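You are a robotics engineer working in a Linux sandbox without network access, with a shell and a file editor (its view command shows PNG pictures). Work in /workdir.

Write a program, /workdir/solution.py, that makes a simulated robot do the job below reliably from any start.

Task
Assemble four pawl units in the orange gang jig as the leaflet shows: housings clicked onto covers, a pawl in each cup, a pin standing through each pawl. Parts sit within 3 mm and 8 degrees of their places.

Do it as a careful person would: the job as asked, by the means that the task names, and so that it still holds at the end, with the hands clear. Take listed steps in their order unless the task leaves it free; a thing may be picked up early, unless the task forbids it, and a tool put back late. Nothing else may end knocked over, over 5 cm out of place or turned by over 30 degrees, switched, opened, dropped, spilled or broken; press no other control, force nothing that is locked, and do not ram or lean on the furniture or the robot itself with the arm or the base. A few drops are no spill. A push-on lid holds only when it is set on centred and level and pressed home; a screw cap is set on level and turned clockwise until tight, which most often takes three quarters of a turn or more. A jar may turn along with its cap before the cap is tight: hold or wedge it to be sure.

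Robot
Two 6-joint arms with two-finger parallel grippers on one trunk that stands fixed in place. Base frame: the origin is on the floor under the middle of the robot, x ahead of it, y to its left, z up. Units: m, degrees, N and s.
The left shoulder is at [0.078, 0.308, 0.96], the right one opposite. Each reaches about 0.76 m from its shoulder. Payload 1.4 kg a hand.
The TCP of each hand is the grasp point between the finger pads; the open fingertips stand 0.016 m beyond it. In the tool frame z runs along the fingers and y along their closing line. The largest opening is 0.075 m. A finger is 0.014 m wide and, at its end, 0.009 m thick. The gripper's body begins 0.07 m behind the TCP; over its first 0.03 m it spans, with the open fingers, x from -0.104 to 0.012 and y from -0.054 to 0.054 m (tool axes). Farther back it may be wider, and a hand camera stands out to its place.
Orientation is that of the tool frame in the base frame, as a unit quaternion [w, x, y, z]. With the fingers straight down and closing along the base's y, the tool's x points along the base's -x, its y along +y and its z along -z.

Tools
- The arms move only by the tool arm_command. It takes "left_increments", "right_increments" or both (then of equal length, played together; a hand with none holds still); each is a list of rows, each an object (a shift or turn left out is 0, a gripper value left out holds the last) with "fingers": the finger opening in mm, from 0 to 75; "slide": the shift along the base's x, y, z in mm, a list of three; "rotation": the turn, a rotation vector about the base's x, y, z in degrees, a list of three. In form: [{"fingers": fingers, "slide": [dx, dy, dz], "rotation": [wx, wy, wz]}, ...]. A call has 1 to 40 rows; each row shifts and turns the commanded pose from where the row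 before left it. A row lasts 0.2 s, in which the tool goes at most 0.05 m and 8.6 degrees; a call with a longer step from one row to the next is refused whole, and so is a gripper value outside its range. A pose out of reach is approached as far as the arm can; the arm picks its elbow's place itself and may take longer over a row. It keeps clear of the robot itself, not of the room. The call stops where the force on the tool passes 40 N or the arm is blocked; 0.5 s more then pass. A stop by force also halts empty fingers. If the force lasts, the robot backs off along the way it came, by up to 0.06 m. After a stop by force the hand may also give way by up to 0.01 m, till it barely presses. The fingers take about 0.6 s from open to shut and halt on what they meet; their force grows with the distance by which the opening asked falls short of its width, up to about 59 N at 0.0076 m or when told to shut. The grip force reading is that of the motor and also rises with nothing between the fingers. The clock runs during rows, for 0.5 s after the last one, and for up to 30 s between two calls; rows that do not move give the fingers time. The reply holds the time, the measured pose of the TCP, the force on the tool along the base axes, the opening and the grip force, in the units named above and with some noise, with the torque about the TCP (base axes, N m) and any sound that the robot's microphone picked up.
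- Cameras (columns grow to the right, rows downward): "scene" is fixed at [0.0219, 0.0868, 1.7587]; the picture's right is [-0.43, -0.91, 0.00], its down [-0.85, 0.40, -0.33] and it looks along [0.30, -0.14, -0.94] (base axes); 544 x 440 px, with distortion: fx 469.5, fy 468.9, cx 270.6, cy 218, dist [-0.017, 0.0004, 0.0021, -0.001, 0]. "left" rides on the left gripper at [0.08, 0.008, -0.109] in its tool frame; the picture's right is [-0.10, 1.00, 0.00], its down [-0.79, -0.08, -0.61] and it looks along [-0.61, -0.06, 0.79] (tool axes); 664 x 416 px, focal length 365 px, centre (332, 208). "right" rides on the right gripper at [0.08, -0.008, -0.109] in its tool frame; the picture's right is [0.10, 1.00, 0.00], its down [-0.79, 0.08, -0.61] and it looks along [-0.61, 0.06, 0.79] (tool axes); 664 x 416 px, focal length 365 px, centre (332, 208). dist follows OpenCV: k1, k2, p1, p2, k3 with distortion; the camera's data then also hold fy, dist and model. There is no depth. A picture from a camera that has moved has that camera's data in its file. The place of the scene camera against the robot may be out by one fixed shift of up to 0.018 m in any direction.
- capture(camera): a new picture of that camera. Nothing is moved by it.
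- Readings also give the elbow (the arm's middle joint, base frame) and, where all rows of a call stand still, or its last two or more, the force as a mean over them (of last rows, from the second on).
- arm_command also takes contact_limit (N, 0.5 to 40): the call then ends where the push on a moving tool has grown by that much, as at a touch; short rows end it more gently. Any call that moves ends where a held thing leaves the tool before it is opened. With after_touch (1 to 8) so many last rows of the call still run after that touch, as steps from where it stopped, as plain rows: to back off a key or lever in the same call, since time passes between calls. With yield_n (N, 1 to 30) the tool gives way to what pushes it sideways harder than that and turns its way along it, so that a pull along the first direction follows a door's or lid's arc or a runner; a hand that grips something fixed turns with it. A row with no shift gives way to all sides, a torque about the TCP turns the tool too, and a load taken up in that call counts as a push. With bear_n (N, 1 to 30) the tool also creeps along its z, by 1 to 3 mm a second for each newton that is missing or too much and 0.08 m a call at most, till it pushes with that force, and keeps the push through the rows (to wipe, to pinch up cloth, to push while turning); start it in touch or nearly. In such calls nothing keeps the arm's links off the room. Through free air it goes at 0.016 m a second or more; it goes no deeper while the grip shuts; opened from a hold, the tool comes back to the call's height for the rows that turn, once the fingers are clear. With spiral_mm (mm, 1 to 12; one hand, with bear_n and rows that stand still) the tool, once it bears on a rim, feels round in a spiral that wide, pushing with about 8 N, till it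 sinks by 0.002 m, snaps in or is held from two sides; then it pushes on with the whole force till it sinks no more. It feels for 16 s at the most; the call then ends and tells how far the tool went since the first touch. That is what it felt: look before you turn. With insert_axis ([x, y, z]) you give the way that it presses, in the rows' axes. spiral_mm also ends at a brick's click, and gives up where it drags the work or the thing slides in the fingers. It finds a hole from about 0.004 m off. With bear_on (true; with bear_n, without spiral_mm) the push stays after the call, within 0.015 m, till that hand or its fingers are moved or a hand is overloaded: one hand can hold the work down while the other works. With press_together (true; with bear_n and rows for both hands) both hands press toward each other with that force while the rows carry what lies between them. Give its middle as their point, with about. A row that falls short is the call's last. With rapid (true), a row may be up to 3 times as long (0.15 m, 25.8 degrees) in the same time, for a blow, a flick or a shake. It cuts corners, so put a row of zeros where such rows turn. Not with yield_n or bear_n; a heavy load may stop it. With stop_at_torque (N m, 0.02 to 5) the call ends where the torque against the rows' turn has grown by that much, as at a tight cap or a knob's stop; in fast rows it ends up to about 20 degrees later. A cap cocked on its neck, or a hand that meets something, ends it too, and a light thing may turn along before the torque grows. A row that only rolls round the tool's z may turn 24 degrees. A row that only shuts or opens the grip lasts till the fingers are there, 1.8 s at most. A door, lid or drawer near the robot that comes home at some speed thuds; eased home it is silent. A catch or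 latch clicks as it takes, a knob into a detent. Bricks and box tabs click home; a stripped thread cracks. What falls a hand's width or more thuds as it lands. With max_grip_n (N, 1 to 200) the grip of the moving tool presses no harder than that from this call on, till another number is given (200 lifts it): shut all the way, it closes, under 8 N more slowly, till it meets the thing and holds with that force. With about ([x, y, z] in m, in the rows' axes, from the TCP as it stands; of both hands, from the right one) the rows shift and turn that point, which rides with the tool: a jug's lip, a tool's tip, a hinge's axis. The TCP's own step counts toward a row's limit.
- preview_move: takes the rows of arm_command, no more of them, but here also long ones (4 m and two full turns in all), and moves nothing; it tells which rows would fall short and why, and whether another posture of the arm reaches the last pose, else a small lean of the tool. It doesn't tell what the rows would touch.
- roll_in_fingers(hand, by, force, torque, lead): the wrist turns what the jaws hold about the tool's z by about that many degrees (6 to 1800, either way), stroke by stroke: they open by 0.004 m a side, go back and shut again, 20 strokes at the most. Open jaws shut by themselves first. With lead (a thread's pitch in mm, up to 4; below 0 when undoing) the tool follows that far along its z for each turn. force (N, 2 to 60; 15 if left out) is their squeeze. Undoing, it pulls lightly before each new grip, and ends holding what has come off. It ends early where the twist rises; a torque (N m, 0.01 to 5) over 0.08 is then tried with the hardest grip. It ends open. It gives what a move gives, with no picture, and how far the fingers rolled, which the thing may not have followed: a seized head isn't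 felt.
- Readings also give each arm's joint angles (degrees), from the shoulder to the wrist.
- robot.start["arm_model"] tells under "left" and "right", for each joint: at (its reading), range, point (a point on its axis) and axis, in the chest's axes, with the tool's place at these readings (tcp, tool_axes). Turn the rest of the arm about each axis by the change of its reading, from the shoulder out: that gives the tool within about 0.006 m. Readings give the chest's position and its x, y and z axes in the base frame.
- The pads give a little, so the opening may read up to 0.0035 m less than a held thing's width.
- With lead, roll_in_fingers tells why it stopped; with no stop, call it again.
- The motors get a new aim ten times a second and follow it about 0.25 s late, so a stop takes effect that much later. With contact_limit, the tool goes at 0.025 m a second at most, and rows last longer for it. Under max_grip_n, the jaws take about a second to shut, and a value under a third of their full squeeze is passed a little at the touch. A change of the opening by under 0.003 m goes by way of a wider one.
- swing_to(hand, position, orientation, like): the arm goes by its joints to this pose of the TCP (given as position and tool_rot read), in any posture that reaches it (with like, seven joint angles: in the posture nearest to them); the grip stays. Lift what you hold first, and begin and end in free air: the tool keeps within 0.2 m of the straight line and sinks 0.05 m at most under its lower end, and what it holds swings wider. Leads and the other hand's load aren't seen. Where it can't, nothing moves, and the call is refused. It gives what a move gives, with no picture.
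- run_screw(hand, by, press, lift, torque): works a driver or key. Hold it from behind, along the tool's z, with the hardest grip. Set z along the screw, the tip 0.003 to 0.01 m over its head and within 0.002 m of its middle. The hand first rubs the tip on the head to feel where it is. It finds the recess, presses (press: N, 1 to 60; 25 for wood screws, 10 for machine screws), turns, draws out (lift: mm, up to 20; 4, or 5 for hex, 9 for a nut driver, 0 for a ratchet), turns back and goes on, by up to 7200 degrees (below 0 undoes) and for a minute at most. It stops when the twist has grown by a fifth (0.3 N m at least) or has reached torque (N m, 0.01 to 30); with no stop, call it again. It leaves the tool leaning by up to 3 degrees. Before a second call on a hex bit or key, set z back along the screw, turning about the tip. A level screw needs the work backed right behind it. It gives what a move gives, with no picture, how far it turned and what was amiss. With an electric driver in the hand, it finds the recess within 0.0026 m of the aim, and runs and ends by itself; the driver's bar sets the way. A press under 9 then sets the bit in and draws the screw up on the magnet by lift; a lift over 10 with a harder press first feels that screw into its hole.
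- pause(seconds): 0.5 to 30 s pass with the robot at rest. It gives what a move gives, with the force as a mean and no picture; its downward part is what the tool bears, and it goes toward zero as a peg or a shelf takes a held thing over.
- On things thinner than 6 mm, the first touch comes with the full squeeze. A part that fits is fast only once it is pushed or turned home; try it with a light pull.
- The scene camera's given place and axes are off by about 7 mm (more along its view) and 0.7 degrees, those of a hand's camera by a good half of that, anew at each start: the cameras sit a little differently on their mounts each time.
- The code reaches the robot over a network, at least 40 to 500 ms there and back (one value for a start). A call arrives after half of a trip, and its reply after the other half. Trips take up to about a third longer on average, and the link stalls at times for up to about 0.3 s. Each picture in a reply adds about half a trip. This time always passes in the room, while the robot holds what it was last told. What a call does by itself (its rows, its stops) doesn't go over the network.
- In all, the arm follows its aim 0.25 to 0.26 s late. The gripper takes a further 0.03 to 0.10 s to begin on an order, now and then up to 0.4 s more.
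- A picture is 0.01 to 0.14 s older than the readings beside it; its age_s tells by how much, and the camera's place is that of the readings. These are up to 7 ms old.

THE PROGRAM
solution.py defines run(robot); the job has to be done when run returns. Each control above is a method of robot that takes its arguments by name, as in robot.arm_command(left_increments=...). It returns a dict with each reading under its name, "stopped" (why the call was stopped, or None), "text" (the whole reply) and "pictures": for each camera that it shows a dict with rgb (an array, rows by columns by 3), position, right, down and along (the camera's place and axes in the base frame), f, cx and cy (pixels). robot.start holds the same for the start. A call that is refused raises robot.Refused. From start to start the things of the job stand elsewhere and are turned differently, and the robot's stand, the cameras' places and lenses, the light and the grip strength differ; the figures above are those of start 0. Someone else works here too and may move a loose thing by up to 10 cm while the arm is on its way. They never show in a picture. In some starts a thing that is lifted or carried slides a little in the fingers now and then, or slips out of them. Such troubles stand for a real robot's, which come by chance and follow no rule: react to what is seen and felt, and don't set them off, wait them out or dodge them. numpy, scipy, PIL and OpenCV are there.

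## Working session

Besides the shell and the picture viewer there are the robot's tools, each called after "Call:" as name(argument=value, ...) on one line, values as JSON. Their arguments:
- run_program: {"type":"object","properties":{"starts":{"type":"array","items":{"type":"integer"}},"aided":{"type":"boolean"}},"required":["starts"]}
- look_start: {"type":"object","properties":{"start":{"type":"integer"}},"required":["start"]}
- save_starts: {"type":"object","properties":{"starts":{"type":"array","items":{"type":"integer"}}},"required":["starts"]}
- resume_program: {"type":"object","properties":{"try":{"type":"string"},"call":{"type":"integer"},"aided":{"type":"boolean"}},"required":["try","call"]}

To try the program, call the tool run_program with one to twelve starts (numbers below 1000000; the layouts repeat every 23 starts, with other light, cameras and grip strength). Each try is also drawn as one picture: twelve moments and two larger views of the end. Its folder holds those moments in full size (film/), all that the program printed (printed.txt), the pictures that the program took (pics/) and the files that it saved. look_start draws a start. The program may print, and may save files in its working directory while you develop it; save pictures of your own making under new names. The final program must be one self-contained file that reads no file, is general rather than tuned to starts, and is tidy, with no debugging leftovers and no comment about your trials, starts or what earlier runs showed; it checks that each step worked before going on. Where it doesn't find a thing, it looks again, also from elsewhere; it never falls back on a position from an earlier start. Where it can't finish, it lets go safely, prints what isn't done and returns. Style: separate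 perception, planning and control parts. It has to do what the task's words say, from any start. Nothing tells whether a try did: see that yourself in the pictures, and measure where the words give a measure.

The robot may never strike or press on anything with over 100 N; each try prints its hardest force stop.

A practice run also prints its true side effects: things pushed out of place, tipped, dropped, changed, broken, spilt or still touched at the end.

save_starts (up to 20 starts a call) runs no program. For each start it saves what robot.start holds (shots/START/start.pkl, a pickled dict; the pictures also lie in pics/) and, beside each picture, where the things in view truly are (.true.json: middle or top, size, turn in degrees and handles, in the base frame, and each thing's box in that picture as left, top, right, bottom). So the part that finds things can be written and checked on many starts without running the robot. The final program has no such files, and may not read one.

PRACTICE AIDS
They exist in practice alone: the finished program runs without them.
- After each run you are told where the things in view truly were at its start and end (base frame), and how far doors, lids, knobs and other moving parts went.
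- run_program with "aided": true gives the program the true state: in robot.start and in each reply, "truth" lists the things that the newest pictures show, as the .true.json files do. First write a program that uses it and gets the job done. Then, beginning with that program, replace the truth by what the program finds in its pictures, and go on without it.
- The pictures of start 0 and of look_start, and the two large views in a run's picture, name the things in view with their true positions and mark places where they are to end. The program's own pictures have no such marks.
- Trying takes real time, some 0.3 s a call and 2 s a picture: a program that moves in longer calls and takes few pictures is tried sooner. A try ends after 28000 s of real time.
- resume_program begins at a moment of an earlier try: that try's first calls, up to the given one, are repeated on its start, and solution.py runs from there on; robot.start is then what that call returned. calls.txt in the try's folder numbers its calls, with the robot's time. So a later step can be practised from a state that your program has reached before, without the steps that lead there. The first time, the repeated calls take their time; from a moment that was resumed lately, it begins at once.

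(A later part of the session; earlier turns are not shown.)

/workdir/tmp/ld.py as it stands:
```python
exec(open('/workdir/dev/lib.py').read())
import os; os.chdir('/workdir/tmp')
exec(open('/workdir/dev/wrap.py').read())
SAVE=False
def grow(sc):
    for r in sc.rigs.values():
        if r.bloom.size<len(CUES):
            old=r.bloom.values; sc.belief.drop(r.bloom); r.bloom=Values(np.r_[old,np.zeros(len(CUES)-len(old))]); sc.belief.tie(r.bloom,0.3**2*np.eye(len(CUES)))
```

```bash
cd /workdir; cat src/g_plan.py
```

```text
# ============================================================================
# Planning
# ============================================================================

FINGERTIP = 17.3
# The room that a finger takes up, as boxes (low corner, high corner) with y counted from its inner face.
FINGER_BOXES = (((-7, 0, 5.3), (7, 9, FINGERTIP)), ((-32.5, 0, -12.7), (8, 10.2, 5.3)), ((-74, 0, -60), (8, 26, -12.7)))
# The hand behind its fingers as rounded boxes (low corner, high corner, radius): palm, wrist, camera.
BULK = (((-104, -54, -100), (12, 54, -60), 3), ((-75, -25, -235), (-15, 25, -100), 30),
        ((20, -10, -122), (87, 10, -118), 26))
ROBOT_STAND = (178, 145)
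DOWNWARD = np.diag([-1.0, 1, -1])
YAWS = turn(UP, np.arange(0, 360, 30) * DEG)
# Leans at which a part may be let go, and their costs. Up to 60 degrees a pawl falls onto its flat side.
LEANS = {0: 0, 12: 0.4, 24: 1.5, 34: 3, 44: 5, 52: 5, 59: 7, 100: 12, 115: 12, 180: 20}

Move = collections.namedtuple("Move", "side grasp goal direct")
Shove = collections.namedtuple("Shove", "side start end edge")


def hand_rotations(yaws, tilts):
    """Tool axes with level pads; a positive tilt points the fingers away from the camera."""
    return turn(UP, np.multiply(yaws, DEG)) @ turn(LEFT, np.multiply(tilts, -DEG)) @ DOWNWARD


def box_distance(coordinates, low, high):
    return np.sqrt(sum(np.square(c - c.clip(a, b)) for c, a, b in zip(coordinates, low, high)))


def hand_distance(points, width, bulk=BULK):
    """Distance of points in the tool's axes from the fingers and the bulk behind them."""
    x, y, z = np.ascontiguousarray(np.moveaxis(points, -1, 0), np.float32)
    folded = x, np.abs(y) - np.float32(width / 2), z
    return functools.reduce(np.minimum, [box_distance(folded, low, high) for low, high in FINGER_BOXES]
                            + [box_distance((x, y, z), low, high) - radius for low, high, radius in bulk])


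def hand_corners(width):
    """The hand's outermost points, each with a radius."""
    finger = np.vstack([grid(*zip(low, high), [0]) for low, high in FINGER_BOXES]) + (0, width / 2, 0, 0)
    table = np.vstack([finger, finger * (1, -1, 1, 1), *(grid(*zip(low, high), [r]) for low, high, r in BULK)])
    return table[:, :3], table[:, 3]


class Obstacles:
    """The bench, the wall on its right, the robot's own stand and the bodies that stand on the bench."""

    def __init__(self, scene, ignore=()):
        self.bodies = [body for body in scene.standing() if body not in ignore]
        self.margins = [10 * (body.kind == "leaflet") for body in self.bodies]
        self.unseen_leaflet, self.wall = not scene.one("leaflet"), scene.bench()[0, 1] + 25

    def distances(self, points):
        """Distance of points from each body and, last, from the stand."""
        return [*(body.shape.distance(apply(inv(body.pose), points)) - margin
                  for body, margin in zip(self.bodies, self.margins)),
                np.linalg.norm(np.maximum(points[..., ::2] - ROBOT_STAND, 0), axis=-1)]

    def distance(self, points):
        return np.min(self.distances(points), axis=0)

    def clearance(self, tools, width, load=None):
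        """How far the hand stays from everything at each pose, with the points of a load if given."""
        corners, radii = hand_corners(width)
        if load is not None:
            corners, radii = np.r_[corners, load], np.r_[radii, np.zeros(len(load))]
        corners = apply(tools, corners)
        to_bodies = self.distances(corners)
        distances = np.min([*to_bodies, corners[..., 2], corners[..., 1] - self.wall], axis=0)
        if self.unseen_leaflet:
            distances = np.minimum(distances, np.maximum(550 - corners[..., 0], corners[..., 2] - 290))
        nearest = (distances - radii).min(1)
        for body, margin, to_body in zip(self.bodies, self.margins, to_bodies):
            close = (to_body - radii).min(1) < np.minimum(nearest, 15) + 30
            if close.any():
                points = apply(inv(tools[close]) @ body.pose, body.shape.skin)
                nearest[close] = np.minimum(nearest[close], hand_distance(points, width).min(1) - margin)
        return nearest


def grasp_family(kind, width, line, yaws, tilts, depths, shifts, purchase):
    """Grasps that pinch a part along a line of contact.

    For each way of holding the hand and each depth of the fingertips beyond the line's middle, it
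    keeps the sideways shift that covers the most of the line without touching the rest of the part.
    """
    line, skin = np.linspace(*line, 15), shape_of(kind).skin
    for yaw, tilt, depth in grid(yaws, tilts, depths):
        rotation = hand_rotations(yaw, tilt)
        poses = pose(line[7], rotation) @ pose(grid(shifts, [0], [depth - FINGERTIP]))
        points = apply(inv(poses), skin[np.linalg.norm(skin - line[7], axis=1) < width / 2 + 40])
        free = np.min([hand_distance(points, width + more, ()).min(1) for more in (1.2, 6, 12)], axis=0) > 0.5
        x, _, z = np.moveaxis(apply(inv(poses), line), -1, 0)
        inset = np.min([FINGERTIP - z, FINGER_BOXES[0][1][0] - np.abs(x)], axis=0)
        covered = free * ramp(inset, 0, 2).mean(1) * np.linalg.norm(line[-1] - line[0])
        best = np.argmax(covered - 0.01 * np.abs(shifts))
        if covered[best] > 0.35 * purchase:
            yield Grasp(poses[best], poses[best], width, line[7], 3 * max(0, 1 - covered[best] / purchase))


def corner_grasps(corner):
    """Grasps that pinch a corner of the pawl's plate flatwise, just clear of the hub."""
    for swing, shift, flip, roll in grid((-28, -14, 0, 14, 28), (-3.5, 0, 3.5), (1, -1), (0, 12, 24, 34)):
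        outward = turn(UP, swing * DEG) @ unit(corner)
        purchase, sideways = corner @ outward - 4.8, np.cross(outward, UP)
        pinch = corner - purchase / 2 * outward + PAWL_PLATE / 2 * UP
        tool = pose((FINGERTIP - purchase / 2) * outward + shift * sideways,
                    np.c_[flip * sideways, flip * UP, -outward])
        yield Grasp(pose(pinch, turn(sideways, -roll * DEG)) @ tool, pose(pinch) @ tool, PAWL_PLATE, pinch,
                    2 * (4.8 - purchase) + abs(shift) / 4 + (roll / 28) ** 2)


def rim_grasps(corner, shifts):
    """Grasps that take an overturned pawl across its plate, from a corner to the opposite edge."""
    middle, heading = 1.85 * unit(corner), angle_about(UP, LEFT, corner) / DEG
    return grasp_family("pawl", 15.4, (middle, middle + PAWL_PLATE * UP), (heading, heading + 180),
                        np.arange(132, 229, 8), (3, 4.5), shifts, 3)


@functools.cache
def grasps_of(kind):
    """All grasps of a kind of part, as one Grasp of arrays."""
    around, tilts, shifts = np.arange(0, 360, 15), np.arange(-32, 49, 8), np.arange(-8, 8.1, 1)
    if kind == "cover":
        rows = [*grasp_family(kind, 2 * BODY_RADIUS, ((0, 0, 12), (1, 0, 18)), (0, 180), tilts, (4, 6), shifts, 5.5),
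                *(grasp._replace(cost=grasp.cost + 3) for grasp in grasp_family(
                    kind, 69.7, ((5.8, 0, 12), (5.8, 0, 17)), (90, 270), tilts, (5,), shifts, 4))]
    elif kind == "housing":
        rows = grasp_family(kind, 22.44, ((0, 0, 21), (0, 0, 34)), around, tilts, (3, 6), shifts, 11)
    elif kind == "pawl":
        rows = list(grasp_family(kind, 7.6, ((0, 0, 3.4), (0, 0, PAWL_HEIGHT)), around, np.arange(-56, 57, 8),
                                 (-0.3, 0.8, 1.8), shifts, 3.5))
        for corner in np.array(PAWL_CORNERS):
            rows += [*corner_grasps(corner), *rim_grasps(corner, shifts)]
    else:
        head = (0, 0, PIN_LENGTH - 2), (0, 0, PIN_LENGTH)
        rows = [grasp._replace(cost=grasp.cost + (tilt / 20) ** 2) for tilt in range(-8, 33, 8)
                for grasp in grasp_family(kind, 4.92, head, around, [tilt], [4.5], shifts, 2)]
    return Grasp(*map(np.array, zip(*rows)))


def approach_width(width):
    return min(75, width + (8 if width < 10 else 16))


def release_width(width):
    return min(75, width + (3.6 if width < 4 else 6 if width < 10 else 9))


def reach_costs(rig, tools):
    """What it costs to work at tool poses; infinite where the arm cannot, or cannot lift from there.

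    A leaning hand, a joint near its limit, an arm across the trunk and a stretched elbow each add to it.
    """
    costs = np.full(tools.shape[:-2], np.inf)
    upright = (tools[..., 2, 2] < -0.6) & (rig.outward * tools[..., 1, 3] > -200)
    low, high = (rig.rough_postures(raised(tools[upright], lift)) for lift in (0, 60))
    slack = np.minimum(rig.chain.slack(low), rig.chain.slack(high))
    lean = np.arccos(np.clip(-tools[upright][:, 2, 2], -1, 1)) / DEG
    crossing = low[:, 0] / DEG
    strains = np.maximum([lean / 28, (11 - slack) / 5, (crossing - 58) / 6, (50 - low[:, 2] / DEG) / 20], 0)
    costs[upright] = np.where(slack > 2.5, np.square(strains).sum(0), np.inf)
    return costs


def shun_costs(side, tools, shunned):
    """The cost of tool poses that are like earlier ones, given as (side, pose), from which nothing came."""
    costs = np.zeros(len(tools))
    for other, tool in shunned:
        offsets = inv(tool) @ tools
        costs += 2.5 * (other == side) * (np.linalg.norm(offsets[:, :3, 3], axis=1) < 15) \
            * (np.linalg.norm(rotvec(offsets), axis=1) < 12 * DEG)
    return costs


class Router:
    """Finds the cheapest way to bring a part to one of some goals, at once or by way of a set-down."""

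    SET_DOWN = 4.0

    def __init__(self, scene, part, start, goals, goal_costs, stages=(), shunned=()):
        threaded = [pin for pin in scene.all("pin") if part.kind == "pawl" and apart(pin.pose, part.pose)[0] < 8]
        self.rigs, self.obstacles = scene.rigs, Obstacles(scene, [part, *threaded])
        self.grasps = grasps_of(part.kind)
        self.count, self.goal_costs = len(self.grasps.pose), np.reshape(goal_costs, (-1, 1))
        self.places = np.array([start, *goals, *stages])
        self.goals, self.stages = slice(1, 1 + len(goals)), slice(1 + len(goals), None)
        self.costs = np.full((len(self.places), len(SIDES) * self.count), np.inf)
        self.checked = np.zeros((len(self.places), self.count), bool)
        self.own = np.tile(self.grasps.cost, len(SIDES))
        tools = start @ self.grasps.pose
        self.costs[0] = np.hstack([reach_costs(self.rigs[side], tools) + shun_costs(side, tools, shunned)
                                   for side in SIDES])
        self._estimate(self.goals)

    def _estimate(self, rows):
        tools = self.places[rows, None] @ self.grasps.settled
        self.costs[rows] = np.hstack([reach_costs(self.rigs[side], tools) for side in SIDES])

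    def _check(self, place, ranking):
        """Adds the cost of tight clearance to the likeliest grasps at a place that are still unchecked."""
        ranking = np.where(self.checked[place], np.inf, ranking.reshape(len(SIDES), -1).min(0))
        batch = np.argsort(ranking)[:12]
        for width in set(self.grasps.width[batch]):
            chosen = batch[np.isfinite(ranking[batch]) & (self.grasps.width[batch] == width)]
            if len(chosen):
                tools = self.places[place] @ (self.grasps.settled if place else self.grasps.pose)[chosen]
                opened = approach_width(width) if place == 0 else release_width(width)
                room = np.array([self.obstacles.clearance(raised(tools, lift), opening) for lift, opening
                                 in ((0, width), (0, opened), (4, opened), (10, opened), (22, opened))])
                self.costs[place].reshape(len(SIDES), -1)[:, chosen] += \
                    np.where(room > 0.3, 1.2 * np.exp(-np.maximum(room, 0) / 1.5), np.inf).sum(0)
                self.checked[place, chosen] = True

    def _legs(self, staged):
        """The cheapest route by the present estimates: its cost, and its legs as (from, to, option)."""
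        picking, placing = self.costs[0] + self.own, self.costs[self.goals] + self.goal_costs
        goal, option = np.unravel_index(np.argmin(picking + placing), placing.shape)
        best = picking[option] + placing[goal, option], [(0, 1 + goal, option)]
        if staged:
            there, onward = picking + self.costs[self.stages], self.costs[self.stages] + self.own + placing.min(0)
            distances = np.linalg.norm(self.places[self.stages, None, :3, 3] - self.places[:2, :3, 3], axis=2)
            nearer = distances[:, 1] < np.linalg.norm((self.places[0] - self.places[1])[:3, 3]) - 30
            totals = there.min(1) + distances.sum(1) / 400 \
                + np.minimum(onward.min(1), np.where(nearer, 50 + distances[:, 1] / 20, np.inf))
            stage = np.argmin(totals)
            if totals[stage] + self.SET_DOWN < best[0]:
                place, option = self.stages.start + stage, onward[stage].argmin()
                legs = [(0, place, there[stage].argmin()), (place, 1 + placing[:, option].argmin(), option)]
                best = totals[stage] + self.SET_DOWN, legs[:1 + np.isfinite(onward[stage].min())]
        return best

    def _search(self, staged):
        for _ in range(400):
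            cost, legs = self._legs(staged)
            unchecked = [(place, start, end) for start, end, option in legs for place in (start, end)
                         if not self.checked[place, option % self.count]]
            if not np.isfinite(cost) or not unchecked:
                return cost, legs
            place, start, end = unchecked[0]
            self._check(place, self.costs[start] + self.costs[end] + self.own)
        return np.inf, []

    def first_move(self):
        """The route's first move, which is `direct` if it ends on a goal; None if there is no way."""
        cost, legs = self._search(False)
        if cost > self.SET_DOWN + 2 and len(self.places) > self.stages.start:
            self._estimate(self.stages)
            cost, legs = self._search(True)
        if not np.isfinite(cost):
            return None
        _, end, option = legs[0]
        side, grasp = divmod(option, self.count)
        return Move(SIDES[side], Grasp(*(field[grasp] for field in self.grasps)), self.places[end], end < self.goals.stop)


def free_spots(scene, part, count):
    """Bare places on the bench, spread evenly."""
    (near, right), (_, left) = scene.bench()
    spots = grid(np.arange(near + 65, 620, 12), np.arange(right + 150, left - 150, 12), [9])
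    room = Obstacles(scene, [part]).distance(spots) - part.shape.radius
    merit, chosen = np.where(room > 6, np.minimum(room, 45), 0), []
    while merit.any() and len(chosen) < count:
        chosen.append(spots[np.argmax(merit - spots[:, 0] / 30 - 1e3 * (merit == 0))] * (1, 1, 0))
        merit[np.linalg.norm(spots[:, :2] - chosen[-1][:2], axis=1) < 55] = 0
    return np.reshape(chosen, (-1, 3))


def resting_poses(part, spots, rotations):
    """The part turned in each way, with its middle over each spot and its lowest point on the table."""
    frames = pose(rotation=rotations)
    middles = apply(frames, part.shape.middle[None])[:, 0]
    middles[:, 2] = np.minimum(apply(frames, part.shape.corners)[..., 2].min(1), 0)
    return pose(spots[:, None] - middles, rotations).reshape(-1, 4, 4)


def spare_places(scene, part):
    """Where a part can be left upright for a while: a pin in the rack, the others on the bare table."""
    if part.kind != "pin":
        return resting_poses(part, free_spots(scene, part, 14), YAWS)
    feet = apply(scene.one("rack").pose, grid([0], SLOTS, [RACK_FLOOR]))
    feet = feet[Obstacles(scene, [part]).distance(feet + (PIN_LENGTH - 2) * UP) > 4]
    return pose(feet[:, None], YAWS).reshape(-1, 4, 4)


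def leaning_places(scene, part, near, tops, most):
    """Poses and their costs in which a part can be let go over the bare table near a point.

    They lean by up to `most` degrees, such that one of the part's own directions `tops` comes toward upright.
    """
    spots = free_spots(scene, part, 14)
    spots = spots[np.argsort(np.linalg.norm(spots - near, axis=1) + spots[:, 0])[:4]]
    leans, drops = [lean for lean in LEANS if lean <= most], np.array([0, 2.5])
    rotations = YAWS[:, None, None] @ [turn(unit(np.cross(top, UP)), np.multiply(leans, DEG)) for top in tops]
    places = raised(resting_poses(part, spots, rotations.reshape(-1, 3, 3))[:, None], drops).reshape(-1, 4, 4)
    return places, np.resize(np.add.outer([LEANS[lean] for lean in leans], 1.5 * drops), len(places))


def plan_move(scene, part, goals, goal_costs, shunned):
    """The next move toward a goal. A tipped part, other than a pin, is first stood up on the bare table."""
    tilt = tilt_of(part.pose)
    if tilt < 12 or part.kind == "pin":
        return Router(scene, part, part.pose, goals, goal_costs, spare_places(scene, part), shunned).first_move()
    tops = [part.pose[2, :3]] if tilt < 150 else [LEFT, -LEFT]
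    places, costs = leaning_places(scene, part, part.middle, tops, tilt + 8 if part.small else 12)
    move = Router(scene, part, part.pose, places, costs, (), shunned).first_move()
    return move and move._replace(direct=False)


def plan_shove(scene, pawl, shunned, swerves=(-18, 0, 18), depth=3.2):
    """A stroke of the shut fingers that meets a pawl `depth` under its top; None if there is no room for one.

    With no swerve it runs toward the flat side, onto which it tips a lying pawl. The hand leans
    into the stroke, so that the hub can rise behind the fingers' leading edge.
    """
    corners, obstacles = apply(pawl.pose, pawl.shape.corners), Obstacles(scene, [pawl])
    top = corners[corners[:, 2] > corners[:, 2].max() - 1].mean(0)
    heading = np.arctan2(-pawl.pose[1, 2], -pawl.pose[0, 2]) / DEG
    options = []
    for swerve, lean, face in grid(swerves, (16, 22, 28), (90, 180, 270)):
        way, upright = turn(UP, (heading + swerve) * DEG) @ AHEAD, hand_rotations(heading + swerve + face, 0)
        edge = way @ upright * FINGER_BOXES[0][1] + FINGERTIP * UP
        stroke = top - depth * UP + np.outer(np.linspace(-9, 15, 5), way)
        tools = pose(stroke, turn(np.cross(UP, way), lean * DEG) @ upright) @ pose(-edge)
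        landing = (top + np.outer((7, 12, 17), way)) * (1, 1, 0) + (corners[:, 2].min() + 6) * UP
        if obstacles.distance(landing).min() > 4:
            for side, rig in scene.rigs.items():
                cost = reach_costs(rig, tools).max() + shun_costs(side, tools[:1], shunned)[0]
                options.append((cost + abs(swerve) / 20 + (28 - lean) / 5, side, tools, edge))
    for cost, side, tools, edge in sorted(options, key=lambda option: option[0]):
        if np.isfinite(cost) and obstacles.clearance(np.r_[tools, raised(tools[::4], 20)], 0).min() > 1:
            return Shove(side, tools[0], tools[-1], edge)
    return None


def tool_for(rig, place):
    """The tool pose at which the hand has its load at a place, or at each of many."""
    return place @ inv(rig.held.pose) @ rig.hand.pose


def load_pose(rig):
    return rig.camera() @ rig.held.pose


def foot_of(rig):
    """The origin of what the hand holds, in the tool's axes."""
    return (inv(rig.hand.pose) @ rig.held.pose)[:3, 3]


def stroke_after(place):
    """How the open fingers go sideways to lay a pawl flat that they have let go in a steep pose."""
    return -16 * unit(place[:3, 2] * (1, 1, 0)) * (40 < tilt_of(place) < 80)


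def plan_release(scene, rig, places, costs):
    """The number of the cheapest place at which the hand can leave its load as it lies; None if there is none."""
    tools, obstacles = tool_for(rig, places), Obstacles(scene)
    costs = costs + reach_costs(rig, tools)
    for index in np.argsort(costs)[:min(150, np.isfinite(costs).sum())]:
        way = pose([np.zeros(3), *(stroke_after(places[index]) + np.outer((0, 8, 22), UP))]) @ tools[index]
        if obstacles.clearance(way, release_width(rig.grasp.width - 0.8)).min() > 0:
            return index
    return None


def plan_set_down(scene, rig, wanted):
    """Where the hand can leave its load for a while: at the wanted place or else a spare one; None if nowhere."""
    def choices():
        if wanted is not None:
            yield wanted[None], 0
        here, places = rig.tool()[:3, 3], spare_places(scene, rig.held)
        yield places, np.linalg.norm(places[:, :3, 3] - here, axis=1) / 100
        yield leaning_places(scene, rig.held, here, [-tool_for(rig, np.eye(4))[:3, 2]], 180)

    for places, costs in choices():
        index = plan_release(scene, rig, places, costs)
        if index is not None:
            return places[index]
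    return None


def drawn_back(rig, tool, retreats, lifts):
    """Poses over a tool pose, each drawn back toward the arm's shoulder; only those that the arm reaches."""
    back = unit((rig.chain.points[0] - tool[:3, 3]) * (1, 1, 0))
    tools = rig.within_limits(pose(np.outer(retreats, back)) @ raised(tool, lifts))
    return tools[rig.chain.slack(rig.rough_postures(tools)) > 1]


def way_points(rig, tool):
    retreats, heights = grid((0, 40, 110), (90, 115, 150, 200)).T
    return drawn_back(rig, tool, retreats, np.maximum(heights - tool[2, 3], 0))


def plan_transit(scene, rig, goal):
    """Tool poses by way of which the hand gets to a goal, lifting as little as is safe; None if there are none."""
    obstacles, start = Obstacles(scene), rig.tool()
    load = apply(inv(rig.hand.pose) @ rig.held.pose, thinned(rig.held.shape.skin, 8)) if rig.held else None
    ends = obstacles.clearance(np.array([start, goal]), rig.width, load)

    def are_clear(tools):
        distances = np.linalg.norm(tools[:, None, :3, 3] - [start[:3, 3], goal[:3, 3]], axis=2)
        return obstacles.clearance(tools, rig.width, load) >= np.minimum(12, (ends - 1 + 0.15 * distances).min(1))

    @functools.cache
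    def is_open(first, second):
        return are_clear(rig.rough_tools(np.linspace(postures[first], postures[second], 13))).all()

    vias = np.array([*way_points(rig, start), *way_points(rig, goal), pose((330, 180 * rig.outward, 240), DOWNWARD)])
    tools = np.array([start, goal, *vias[are_clear(vias)]])
    postures, steps, low = rig.rough_postures(tools), tools[:, None, :3, 3] - tools[:, :3, 3], tools[:, 2, 3] < 82
    lengths = 30 + np.linalg.norm(steps, axis=2) + 50 * np.linalg.norm(postures[:, None] - postures, axis=2)
    lengths[(low[:, None] | low) & (np.linalg.norm(steps[..., :2], axis=2) > 42)] = np.inf
    while rig.chain.slack(postures[1]) > 1:
        previous, route = dijkstra(lengths, indices=0, return_predecessors=True)[1], [1]
        if previous[1] < 0:
            break
        while route[0]:
            route.insert(0, previous[route[0]])
        blocked = next((leg for leg in zip(route, route[1:]) if not is_open(*leg)), None)
        if blocked is None:
            return tools[route[1:]]
        lengths[blocked] = np.inf
    return None


def parking_pose(scene, rig):
    """A high pose on the arm's own side."""
    return pose((270, np.clip(450 * rig.outward, *(scene.bench()[:, 1] + (125, -100))), 240), DOWNWARD)


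def plan_view(scene, rig, target, distance, yaw=0, tilt=0, avoid=()):
    """The cost and the tool pose of a view of a point, as near as may be to a wanted yaw and tilt.

    The point shows just above the fingertips. Directions near those in `avoid` cost more.
    """
    options = grid(np.arange(-150, 151, 15), np.arange(-30, 41, 10), distance * np.array([1, 1.15, 1.35, 1.7]))
    rotations = hand_rotations(options[:, 0], options[:, 1])
    camera = inv(rig.hand.pose)
    sight = rotations @ camera[:3, :3] @ unit((0, -0.29, 1))
    tools = pose(target - options[:, 2:] * sight - rotations @ camera[:3, 3], rotations)
    slack = rig.chain.slack(rig.rough_postures(tools))
    costs = ((options[:, 0] - yaw) / 40) ** 2 + ((options[:, 1] - tilt) / 20) ** 2 \
        + 6 * (options[:, 2] / distance - 1) + (np.maximum(10 - slack, 0) / 5) ** 2
    for direction in avoid:
        costs += 6 * ramp(sight @ direction, np.cos(28 * DEG), 1)
    costs[slack < 3] = np.inf
    obstacles = Obstacles(scene)
    for batch in np.array_split(np.argsort(costs)[:np.isfinite(costs).sum()], 30):
        if len(batch):
            rays = target - np.linspace(25, 120, 20)[:, None] * sight[batch, None]
            room = np.min([obstacles.clearance(tools[batch], width) for width in (rig.width, 40, 75)], axis=0)
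            good = (room > 14) & (obstacles.distance(rays).min(1) > 4)
            if good.any():
                return costs[batch[good][0]], tools[batch[good][0]]
    return np.inf, None
```

```bash
cd /workdir; cat tmp/p3.py; echo ------; cat tmp/p7.py; echo -----; cat dev/hooks.py; echo ----; cat dev/x4.py; echo; cat tmp/rp.py
```

```text
exec(open('/workdir/tmp/ld.py').read())
D=sum([pickle.load(open(f,'rb')) for f in ('/workdir/tmp/p1_036_start94.pkl','/workdir/tmp/p1_036_start110.pkl')],[])
def find_tip(red,px,frame):
    heights=np.array([0,2.5,6])
    rings=np.vstack([np.c_[circle(0,0,r),np.full(24,z)] for r,z in ((0.6,0),(1.48,2.5),(1.48,12))])
    tip,head=px(apply(frame,np.outer((0,PIN_LENGTH),UP)))
    way=unit(tip-head); pts=px(apply(frame,rings))
    # support points of the silhouette
    a=np.linspace(-90,90,13)*DEG; side=way[::-1]*(1,-1)
    normals=np.outer(np.cos(a),way)+np.outer(np.sin(a),side)
    out=pts[(pts[:48]@normals.T).argmax(0)]
    extra=np.array([out[k]-s*way for k in (0,-1) for s in (1.5,3,4.5)]); en=np.repeat(normals[[0,-1]],3,0)
    out=np.r_[out,extra]; normals=np.r_[normals,en]
    sh=grid(np.arange(-8,8.1,0.25),np.arange(-14,14.1,0.25))
    P=out[None]+sh[:,None]
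    inner,outer=(sample(red,P+k*normals) for k in (-1.2,1.8))
    step=(inner-outer)/(inner+outer+30)
    s=np.tanh(step/0.4)
    groups=[np.r_[0:4,13:16],np.r_[4:9],np.r_[9:13,16:19]]
    g=np.array([s[:,i].mean(1) for i in groups])
    merit=(g.mean(0)+g.min(0))/2
    best=np.argmax(merit-0.0012*(sh**2@(1.5,1)))
    return sh[best],merit[best],tip,out
ims=[];names=[];S=5
for d in D:
  if d['g']==875: continue
  row=[]
  for k,(n,f) in enumerate(zip(d['pics'],d['files'])):
    im=cv2.imread(f); px=lambda q:q[...,:2]/q[...,2:]*d['f']+(331.5,207.5)
    red=cv2.GaussianBlur(im[:,:,2].astype(np.float32),(0,0),0.5)
    s,m,tip,out=find_tip(red,px,d['pose'])
    if k<16: row.append(f'{n}:({s[0]:.1f},{s[1]:.1f}){m:.2f}')
    if m>0.45 and k<12:
        x0,y0=int(tip[0])-16,int(tip[1])-20
        im=cv2.resize(im[y0:y0+40,x0:x0+32],None,fx=4,fy=4,interpolation=cv2.INTER_CUBIC)
        for q in out+s: cv2.circle(im,tuple(np.round(((q-(x0,y0)+0.5)*4-0.5)*16).astype(int)),12,(0,255,0),-1,cv2.LINE_AA,4)
        ims.append(im); names.append(f"{n} {m:.2f}")
  print(d['run'][9:],d['lean'],' '.join(row))
mont(ims,15,'/workdir/tmp/m.png',1,names)
------
exec(open('/workdir/tmp/ld.py').read())
D=pickle.load(open('/workdir/tmp/p5.pkl','rb')); rows={}
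for d in D:
    im=cv2.imread(d['file']); px=lambda q:q[...,:2]/q[...,2:]*d['f']+(331.5,207.5)
    red=cv2.GaussianBlur(im[:,:,2].astype(np.float32),(0,0),0.6)
    axis=apply(d['frame'],np.outer(np.linspace(15,19,5),UP)); side=unit(np.cross(axis[0],d['frame'][:3,2]))
    offs=np.arange(-1.2,1.21,0.2)
    c,l,r=(sample(red,px(axis[None]+(offs[:,None,None]+k)*side)).mean(1) for k in (0,-2.5,2.5))
    o=np.maximum(l,r); s=((c-o)/(c+o+30)).max()
    ang=np.degrees(np.arccos(-unit(axis[0])@d['frame'][:3,2]))
    rows.setdefault((d['kind'],d['run'],d['n']),[]).append(f'{s:5.2f}({ang:.0f})')
for k in sorted(rows): print(k,*rows[k])
-----
SAVE=True
def tru(name,near):
    c=[t for t in _N['truth'] or [] if name in t['name']]
    if c:
        t=min(c,key=lambda t:np.linalg.norm(np.array(t['centre'])*1000-(0,0,740)-near)); log('   TRUE',t['name'],np.array(t['centre'])*1000-(0,0,740),t['yaw'],t['tilt'],np.array(t['foot_top_z'])*1000-740)
def hook(cls,name,after,before=None):
    f=getattr(cls,name)
    def g(*a,**k):
        b=before(*a,**k) if before else None
        r=f(*a,**k)
        if after: after(b,r,*a,**k)
        return r
    setattr(cls,name,g)
def fmt(x): return f"{x[:3,3].round(1)} yaw {yaw_of(x):.1f} tilt {float(tilt_of(x)):.1f}"
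hook(Arm,'creep',lambda b,r,s,tool,pt,*a:log('creep',r,'n',_N['calls']-b[0],'from',b[1].round(1),'to',(apply(s.rig.tool(),pt)-apply(tool,pt)).round(1)),lambda s,tool,pt,*a:(_N['calls'],apply(s.rig.tool(),pt)-apply(tool,pt)))
def _inh(arm,mv): return (to_twist(inv(mv.grasp.settled)@inv(arm.rig.held.pose)@arm.rig.hand.pose)*[1,1,1,57.3,57.3,57.3]).round(1)
hook(Handler,'grip',lambda b,arm,s,part,mv,*a:log('GRIPPED w',round(arm.rig.width,1),_inh(arm,mv)),
     lambda s,part,mv,*a:log('GRIP',part.kind,fmt(part.pose),mv.side,mv.direct,'w',round(mv.grasp.width),'tip',apply(mv.grasp.settled,FINGERTIP*UP).round(1),'roll',round(apart(mv.grasp.pose,mv.grasp.settled)[1]),'goal',fmt(mv.goal),'lean',round(180-float(tilt_of(part.pose@mv.grasp.pose))),round(180-float(tilt_of(mv.goal@mv.grasp.settled)))))
hook(Handler,'pick',lambda b,arm,s,part,mv,*a:log('PICKED',part.kind,'w',round(arm.rig.width,1),'inhand',_inh(arm,mv)))
hook(Handler,'sink',lambda b,r,s,arm,place,*a:log('DOWN',fmt(inv(place)@load_pose(arm.rig)),'inhand',foot_of(arm.rig).round(1),'w',round(arm.rig.width,1)))
hook(Handler,'shove',None,lambda s,p,st:log('SHOVE',fmt(p.pose),st.side,st.edge,'lean',round(180-float(tilt_of(st.start))),(st.end-st.start)[:3,3]))
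hook(Lookout,'lose',None,lambda s,p:log('LOSE',p.kind,p.middle))
hook(Lookout,'search_around',lambda b,r,s,k,pl:log('SEARCHED',k,pl.round(),[fmt(p.pose) for p in s.scene.all(k) if p not in b]),lambda s,k,pl:s.scene.all(k))
hook(Lookout,'survey',lambda b,r,s:(log('SURVEYED'),show(s.scene)))
def _ex(b,part,s,p0,seat,views):
    v=s.scene.views[-1]
    if part: log('EXAMINED',part.kind,fmt(inv(seat)@part.pose),np.round([x.scores.get(part,(0,0)) for x in views][-1],2),'at',seat[:2,3].round()); tru(part.kind,part.middle)
    else: log('EXAMINED',p0.kind,'NONE')
    if SAVE: os.makedirs('ov',exist_ok=True); cv2.imwrite(f'ov/{_N["calls"]:04d}.jpg',overlay(s.scene,v)[:660],[1,88])
hook(Job,'find_again',_ex)
hook(Job,'twist',None,lambda s,st:log('TWIST',st))
hook(Job,'advance',None,lambda s,k:dump(s,f'ck{_N["calls"]}.pkl') if k in('pawl','pin') or _N['calls']<60 else 0)
hook(Arm,'fingers',lambda b,r,s,w,**k:log('fingers',round(w,1),round(s.rig.width,1),'jitter',(apply(s.rig.tool(),20*UP)-b).round(1)),lambda s,w,**k:apply(s.rig.tool(),20*UP))
hook(Handler,'press',lambda b,r,s,arm:log('PRESSED',arm.snaps-b),lambda s,arm:arm.snaps)
_ad=Scene.adopt
def _adopt(s,views,guesses,*a):
    r=_ad(s,views,guesses,*a)
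    if guesses and guesses[0][0] in('pin','pawl'): log('adopt',guesses[0][0],len(views),len(guesses),r and (fmt(r.pose),np.round(views[-1].scores[r],2)))
    return r
Scene.adopt=_adopt
hook(Trouble,'__init__',None,lambda s,*a:log('TROUBLE',*a))
----
def run(robot):
    J=Job(Spy(robot))
    try: J.run()
    except Exception: traceback.print_exc()
    show(J.scene); dump(J,'state.pkl')

exec(open('/workdir/tmp/ld.py').read())
import re
sys.path.insert(0,'/workdir/tmp')
from raw import picmap
class Rec:
    """replays the perception of a recorded run from a checkpoint"""
    def __init__(s,run):
        s.r=sorted(glob.glob(f'/workdir/runs/{run}*'))[0]; s.pm=picmap(s.r); s.raw={}
        f=open(s.r+'/raw.pkl','rb')
        try:
            while 1: d=pickle.load(f); s.raw[d['n']]=d
        except EOFError: pass
        s.lines=[(int(l[1:].split()[0]),l.split('] ',1)[1].strip()) for l in open(s.r+'/log.txt') if re.match(r'\[\d+ \d+s\] ',l)]
        s.w={}
        for n,l in s.lines:
            if l.startswith('fingers'): s.w[n]=float(l.split()[2])
            elif l.startswith('move'): s.w[n]=float(l.split()[-1])
        s.cks=sorted(int(os.path.basename(f)[2:-4]) for f in glob.glob(s.r+'/ck*.pkl'))
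    def ck(s,n):
        s.n=max(c for c in s.cks if c<=n); s.J=load(f'{s.r}/ck{s.n}.pkl'); s.sc=s.J.scene; return s.J
    def pic(s,n):
        f=s.pm[n]; d=json.load(open(f.replace('.png','.json'))); d['rgb']=cv2.imread(f)[:,:,::-1].copy()
        return os.path.basename(f).split('_')[1][:-4],d
    def step(s):
        s.n+=1; n=s.n
        if n in s.pm: return s.sc.observe(*s.pic(n))
        d=s.raw.get(n)
        if d:
            rig=s.sc.rigs[d['side']]; rig.angles=np.delete(d['qa'],2)*DEG; rig.follow(d['read'])
            if n in s.w: rig.open_to(s.w[n])
            if d['fing']: rig.unsettle(0.3)
    def upto(s,n):
        v=None
        while s.n<n: v=s.step() or v
        return v
    def find(s,pat): return [(n,l) for n,l in s.lines if re.search(pat,l)]
def fmt(x): return f"{x[:3,3].round(1)} yaw {yaw_of(x):.1f} tilt {float(tilt_of(x)):.1f}"
```

```bash
cd /workdir; cat mk.sh res.sh dry_all.sh ed.py lg.sh; ls dev; echo ----; cat dev/spy.py 2>/dev/null | head -120; echo ----; cat dev/dry.py; echo ---; cat tmp/ld.py; cat tmp/p1.py; cat tmp/p5.py
```

```text
#!/bin/bash
# mk.sh [experiment]: build solution.py; with an experiment file, add the development wrapper
cd /workdir; cat src/*.py > solution.py
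if [ -n "$1" ]; then cat dev/draw.py dev/wrap.py dev/hooks.py "$@" >> solution.py; fi
python3 -m py_compile solution.py && wc -l solution.py
#!/bin/bash
# res.sh RUN CALL [extra]: build a solution that resumes from a checkpoint
r=$(ls -d /workdir/runs/$1*|head -1)
cat > /workdir/tmp/res.py <<F
def run(robot):
    Spy(robot); J=load('$r/ck$2.pkl'); _N['calls']=$2; Lookout.survey=lambda s:0
    try: J.run()
    except Exception: traceback.print_exc()
    show(J.scene)
F
/workdir/mk.sh /workdir/tmp/res.py $3
#!/bin/bash
# dry_all.sh SEED layouts... : runs from a frozen copy of the sources
export OMP_NUM_THREADS=1 OPENBLAS_NUM_THREADS=1; seed=$1; shift
for l in "$@"; do nice python3 /workdir/dev/dry.py $l $seed >> /workdir/tmp/dry/all.txt 2>&1; done
def sub(f,a,b):
    f='/workdir/src/'+[x for x in __import__('os').listdir('/workdir/src') if x.startswith(f)][0]
    s=open(f).read(); assert s.count(a)==1,(f,s.count(a),a); open(f,'w').write(s.replace(a,b))
def between(f,a,b,new):
    f='/workdir/src/'+[x for x in __import__('os').listdir('/workdir/src') if x.startswith(f)][0]
    s=open(f).read(); assert s.count(a)==1,(f,s.count(a),a); i=s.index(a); j=s.index(b,i+len(a)) if b else len(s); open(f,'w').write(s[:i]+new+s[j:])
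#!/bin/bash
# lg.sh RUN FROM TO : log lines by call number
awk -v a=$2 -v b=${3:-99999} '{n=substr($1,2)+0; if(n>=a&&n<=b) print}' runs/$1*/log.txt | sed -E 's/ +/ /g; s/\[ /[/g' | cut -c1-${W:-200}
ba.py
base0.py
base1.py
common.py
data2.pkl
draw.py
dry.py
e1.py
e2.py
e3.py
e4.py
fake.py
hooks.py
kin.py
lib.py
models.py
mont.py
par_cover.json
par_hand.json
par_housing.json
par_jig.json
par_pawl.json
par_pin.json
par_rack.json
par_strip.json
wrap.py
x1.py
x10.py
x2.py
x3.py
x4.py
x5.py
x6.py
x7.py
x8.py
x9.py
----
----
# kinematic dry run: fake robot with friction, perfect perception.  dry.py LAYOUT SEED
import sys,os
lay,seed=int(sys.argv[1]),int(sys.argv[2])
exec(open('/workdir/dev/lib.py').read())
os.makedirs(f'/workdir/tmp/dry/{lay}_{seed}',exist_ok=True); os.chdir(f'/workdir/tmp/dry/{lay}_{seed}')
rng=np.random.default_rng(seed*100+lay)
start=pickle.load(open(f'/workdir/shots/{lay}/start.pkl','rb'))
truth={}
for f in [f for n in range(lay,400,23) for f in glob.glob(f'/workdir/shots/{n}/pics/000_*.true.json')]:
    t=json.load(open(f)); t=t if isinstance(t,list) else t['things']
    for x in t:
        same=[y for y in truth.values() if y['name']==x['name']]
        if len(same)<4 and all(np.linalg.norm(np.subtract(y['centre'],x['centre']))>0.02 for y in same): truth[(x['name'],*x['centre'])]=x
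truth=list(truth.values())
hidden=[]; W={'width':0,'job':None}
def rest(kind,R,c):
    sh=shape_of(kind); T=pose(rotation=R); m=apply(T,sh.middle); return pose((c[0]-m[0],c[1]-m[1],c[2]-min(0,apply(T,sh.corners)[:,2].min())),R)
pins=[x for x in truth if 'pin' in x['name']]
if not pins:
    pw=[1000*np.array(x['centre']) for x in truth if 'pawl' in x['name']]; px=min((497,547,597),key=lambda v:abs(v-np.median([p[0] for p in pw]))); py=round((np.mean([p[1] for p in pw])-440)/50)*50; pins=[{'centre':[(px-2)/1000,(py+y)/1000]} for y in SLOTS]
X=1000*np.mean([p['centre'][0] for p in pins])+2; ys=[1000*p['centre'][1] for p in pins]; ry=min([y-o for y in ys for o in SLOTS if all(min(abs(z-(y-o)-p) for p in SLOTS)<3 for z in ys)],key=lambda r:abs((r+25)%50-25))
fix=[('rack',flat_pose(X,ry,0)),('strip',flat_pose(X-1,ry+440,0)),('jig',flat_pose(X-154,ry+219,0)),('leaflet',flat_pose(X+52,ry+181,0))]
for x in truth:
    k=x['name'].split()[-1]; c=1000*np.array(x['centre'])
    if k in('cover','housing'): fix.append((k,rest(k,turn(UP,x['yaw']*DEG),(c[0],c[1],0))))
    elif k=='pawl':
        R=turn(UP,rng.uniform(0,6.3))@turn(LEFT,x['tilt']*DEG)@turn(UP,(x['yaw']+90)*DEG)
        T=rest(k,R,(c[0],c[1],0))
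        if c[2]>759: T=pose((0,0,16))@T
        else:
            while shape_of('strip').distance(apply(inv(fix[1][1])@T,shape_of('pawl').skin)).min()<=0: T=raised(T,0.5)
        hidden.append((k,T))
counts={k:sum(f[0]==k for f in fix+hidden) for k in PARTS[:3]}
if min(counts.values())<4: print('incomplete truth',len(pins),counts)
def _disc(scene,view):
    while fix:
        k,T=fix.pop(); scene.put(Body(k,T),T,spread(0.1,0.01))
discover=_disc
def _obs0(s,side,pic):
    rig=s.rigs[side]; v=View.__new__(View); v.pose=rig.camera(); v.rig=rig; v.scores={b:(0.9,100) for b in s.bodies}; s.views=s.views[-3:]+[v]
    for b in W.get('moved',[]): v.scores[b]=(0,100)
    return v
Scene.observe=_obs0
Belief.tie=Belief.measure=Belief.drop=Belief.fade=lambda *a,**k:None
def _grab(s,rig,body,grasp):
    body.pose=inv(rig.camera())@body.pose@grasp.pose@inv(grasp.settled); body.carrier,rig.held,rig.grasp=rig.side,body,grasp
Scene.grab=_grab
def _adopt0(s,views,guesses,*a):
    k,T,_=guesses[k0:=int(guesses[0][0] in('cover','housing'))]
    if k=='pawl' and rng.random()<0.25: T=T@flat_pose(0,0,0,rng.choice([-10,10]))
    b=Body(k,T); s.put(b,T,0); views[-1].scores[b]=(0.9,100); return b
Scene.adopt=_adopt0
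def _found(scene,kind,place,reach):
    for h in [h for h in hidden if h[0]==kind and np.linalg.norm((h[1][:3,3]-place)[:2])<reach]:
        hidden[:]=[x for x in hidden if x is not h]; scene.put(Body(kind,h[1]),h[1],0)
discover_pawls=lambda scene,views,c,r:len(views)>1 and _found(scene,'pawl',c,r)
_lose=Lookout.lose
def _lose0(s,part):
    T=part.pose
    if part in W.get('moved',[]):
        W['moved']=[]
        for _ in range(500):
            d=turn(UP,rng.uniform(0,6.3))@AHEAD*rng.uniform(70,100); c=part.middle+d
            ob=Obstacles(s.scene,[part])
            if ob.distance(np.array([[c[0],c[1],9]]))[0]>part.shape.radius+3 and c[0]>X-270 and c[0]<680 and c[1]>ry-300: break
        T=rest(part.kind,T[:3,:3],(c[0],c[1],0)); log('MOVED',part.kind,c.round())
        if part.kind!='pawl': fix.append((part.kind,T)); return _lose(s,part)
    elif part.kind=='pawl':
        t=float(tilt_of(T)); c=part.middle
        if t<80 or W.pop('shoved',0): T=rest('pawl',turn(UP,rng.uniform(0,6.3)),(c[0],c[1],0))
        else: T=rest('pawl',turn(UP,rng.uniform(0,6.3))@turn(LEFT,110*DEG)@turn(UP,rng.choice([0,120,240])*DEG+np.pi),(c[0],c[1],0))
        while Obstacles(s.scene,[part]).distance(apply(T,part.shape.skin)).min()<=0: T=raised(T,0.5)
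    hidden.append((part.kind,T)); _lose(s,part)
Lookout.lose=_lose0
_grip=Handler.grip
def _grip0(s,part,mv,*a):
    W['width']=mv.grasp.width-1; W['part']=part
    if seed and part.loose and part.kind!='pin' and part.middle[2]<25 and rng.random()<0.12 and W.get('nm',0)<2: W['moved']=[part]; W['nm']=W.get('nm',0)+1
    return _grip(s,part,mv,*a)
Handler.grip=_grip0
_shove=Handler.shove
def _shove0(s,p,st): W['width']=0; W['part']=p; W['shoved']=1; return _shove(s,p,st)
Handler.shove=_shove0
_sink=Handler.sink
def _sink0(s,arm,place,*a): return _sink(s,arm,place if arm.rig.held.small else raised(place,1.5),*a)
Handler.sink=_sink0
def _press(s,arm): arm.snaps+=1
Handler.press=_press
class Robot:
    class Refused(Exception): pass
    def __init__(s):
        s.start=start; s.T={k:tool_pose(start,k) for k in SIDES}; s.ch={k:Chain(start,k) for k in SIDES}; s.q={k:s.ch[k].posture(s.T[k]) for k in SIDES}; s.w={k:75 for k in SIDES}; s.t=0
    def capture(s,camera): s.t+=0.3; return {'pictures':{camera:None},'time':s.t}
    def arm_command(s,**k):
        r={'stopped':None,'text':''}; sc=W['job'].scene
        for side in SIDES:
            ch=s.ch[side]; qs=[]
            for row in k.get(side+'_increments',[]):
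                assert np.linalg.norm(row.get('slide',0))<=50 and np.linalg.norm(row.get('rotation',0))<=8.6 and len(k[side+'_increments'])<=40
                s.T[side]=pose(s.T[side][:3,3]+row.get('slide',0),rot(np.radians(row.get('rotation',[0,0,0])))@s.T[side][:3,:3]); s.t+=0.2
                qc=ch.posture(s.T[side])
                if not (np.isfinite(qc).all() and (qc>ch.limits[0]).all() and (qc<ch.limits[1]).all()):
                    r['text']='out of reach'; s.T[side]=ch.forward(s.q[side]); break
                f=np.array([0.16,0.18+0.024*abs(ch.loads(qc)[1]),0.22,0.22,0.25,0.2])*DEG
                s.q[side]=np.clip(s.q[side],qc-f,qc+f); qs.append(s.q[side])
                if 'fingers' in row: s.w[side]=row['fingers'] or W['width']
            if qs:
                rig=sc.rigs[side]; tools=rig.rough_tools(np.array(qs)); ob=Obstacles(sc,[W.get('part')]+([p for p in sc.all('pin')] if W.get('part') and W['part'].kind=='pawl' and not W['part'].loose else []))
                c=ob.clearance(tools,s.w[side])
                if c.min()<-0.3 or c.min()<=0.01: log('COLLIDE',side,round(float(c.min()),1),tools[c.argmin()][:3,3].round(),'w',round(s.w[side],1))
            T=ch.forward(s.q[side]); r[side+'_position']=T[:3,3]/1000; r[side+'_tool_rot']=np.roll(Rotation.from_matrix(T[:3,:3]).as_quat(),1)
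            r[side+'_joint angles']=np.insert(s.q[side]/DEG,2,0); r[side+'_width']=s.w[side]/1000; r[side+'_wrist_force']=r[side+'_wrist_torque']=[0,0,0]
        s.t+=0.8; r['time']=s.t; return r
exec(open('/workdir/dev/wrap.py').read()); exec(open('/workdir/dev/hooks.py').read()); SAVE=False; dump=lambda *a:0
t0=time.process_time()
class Stop(Exception): pass
def _stop(s,*a):
    W['tr']=W.get('tr',0)+1
    if W['tr']>int(os.environ.get('MAXT',7)): raise Stop()
hook(Trouble,'__init__',None,_stop)
J=W['job']=Job(Spy(Robot()))
import io,contextlib; out=io.StringIO()
with contextlib.redirect_stdout(out):
    try: J.run()
    except Stop: print('STOPPED')
    except Exception: traceback.print_exc(file=out)
L=open('log.txt').read()
print(lay,seed,'X',round(X),'ry',round(ry),'done',[len(u) for u in J.units],'calls',_N['calls'],'t',round(_N['t']),'cpu',round(time.process_time()-t0),'grips',L.count('] GRIP '),'shove',L.count('SHOVE'),'coll',L.count('COLLIDE'),'moved',L.count('MOVED'),'|',out.getvalue().replace('\n',' ')[-400:],flush=True)
J.scene.views=[]; J.lookout.arms={}; 
with open('end.pkl','wb') as f: _P(f).dump(J)
---
exec(open('/workdir/dev/lib.py').read())
import os; os.chdir('/workdir/tmp')
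exec(open('/workdir/dev/wrap.py').read())
SAVE=False
def grow(sc):
    for r in sc.rigs.values():
        if r.bloom.size<len(CUES):
            old=r.bloom.values; sc.belief.drop(r.bloom); r.bloom=Values(np.r_[old,np.zeros(len(CUES)-len(old))]); sc.belief.tie(r.bloom,0.3**2*np.eye(len(CUES)))
exec(open('/workdir/tmp/rp.py').read())
# grasp-time prior of the pin against later pictures
out=[]
for run in sys.argv[1:]:
    R=Rec(run)
    for n0,l in R.find('GRIP pin'):
        g=[n for n,l in R.find('GRIPPED|TROUBLE') if n>n0][0]
        if not any(n==g for n,l in R.find('GRIPPED')): continue
        nxt=min([n for n,l in R.find('^fingers 1|TROUBLE') if n>g]+[99999])
        if nxt-g<6: continue
        R.ck(n0); R.upto(g-1); sc=R.sc; rig=sc.rigs[R.raw[g-1]['side']]
        tip=apply(rig.tool(),10*UP); pin=min(sc.all('pin'),key=lambda p:np.linalg.norm(p.middle-tip))
        rel=inv(pin.pose)@rig.tool()
        sc.grab(rig,pin,Grasp(rel,rel,4.92,np.array([0,0,24.]),0))
        later=[n for n in R.pm if g<=n<nxt]; later.sort()
        out.append(dict(run=run,g=g,pose=pin.pose.copy(),hand=rig.hand.pose.copy(),cov=sc.belief.of(pin),pics=later,files=[R.pm[n] for n in later],f=R.pic(g)[1]['f'],lean=l.split()[-2:]))
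        print(run,g,fmt(inv(rig.hand.pose)@pin.pose),np.sqrt(np.diag(sc.belief.of(pin)))*[1,1,1,57,57,57],len(later),flush=True)
pickle.dump(out,open(f'/workdir/tmp/p1_{sys.argv[1]}.pkl','wb'))
exec(open('/workdir/tmp/rp.py').read())
# collect examine views: (run, call, has pin)
out=[]
for run in ('036_start94','036_start96','036_start110','036_start112'):
    R=Rec(run); ex=R.find('^EXAMINED (pin|pawl)')
    for n in sorted({n for n,l in ex}):
        if n not in R.cks: continue
        ls=[l for m,l in ex if m==n]; at=np.array(re.findall(r'at \[\s*(-?\d+)\.\s+(-?\d+)\.',ls[-1])[0],float)
        J=R.ck(n); sc=J.scene
        st=min([k for k in range(4) if 'housing' in J.units[k]],key=lambda k:np.linalg.norm(J.seat('pin',k)[:2,3]-at))
        seat=J.seat('pin',st); pics=[k for k in sorted(R.pm) if k<=n][-len(sc.views):]
        for v,k in list(zip(sc.views,pics))[-3:]:
            out.append(dict(run=run,n=n,k=k,kind='none' if 'pin' not in ls[0] else 'NONE' if 'NONE' in ls[0] else 'pin',frame=inv(v.pose)@seat,file=R.pm[k],f=v.focal))
pickle.dump(out,open('/workdir/tmp/p5.pkl','wb')); print(len(out))
```

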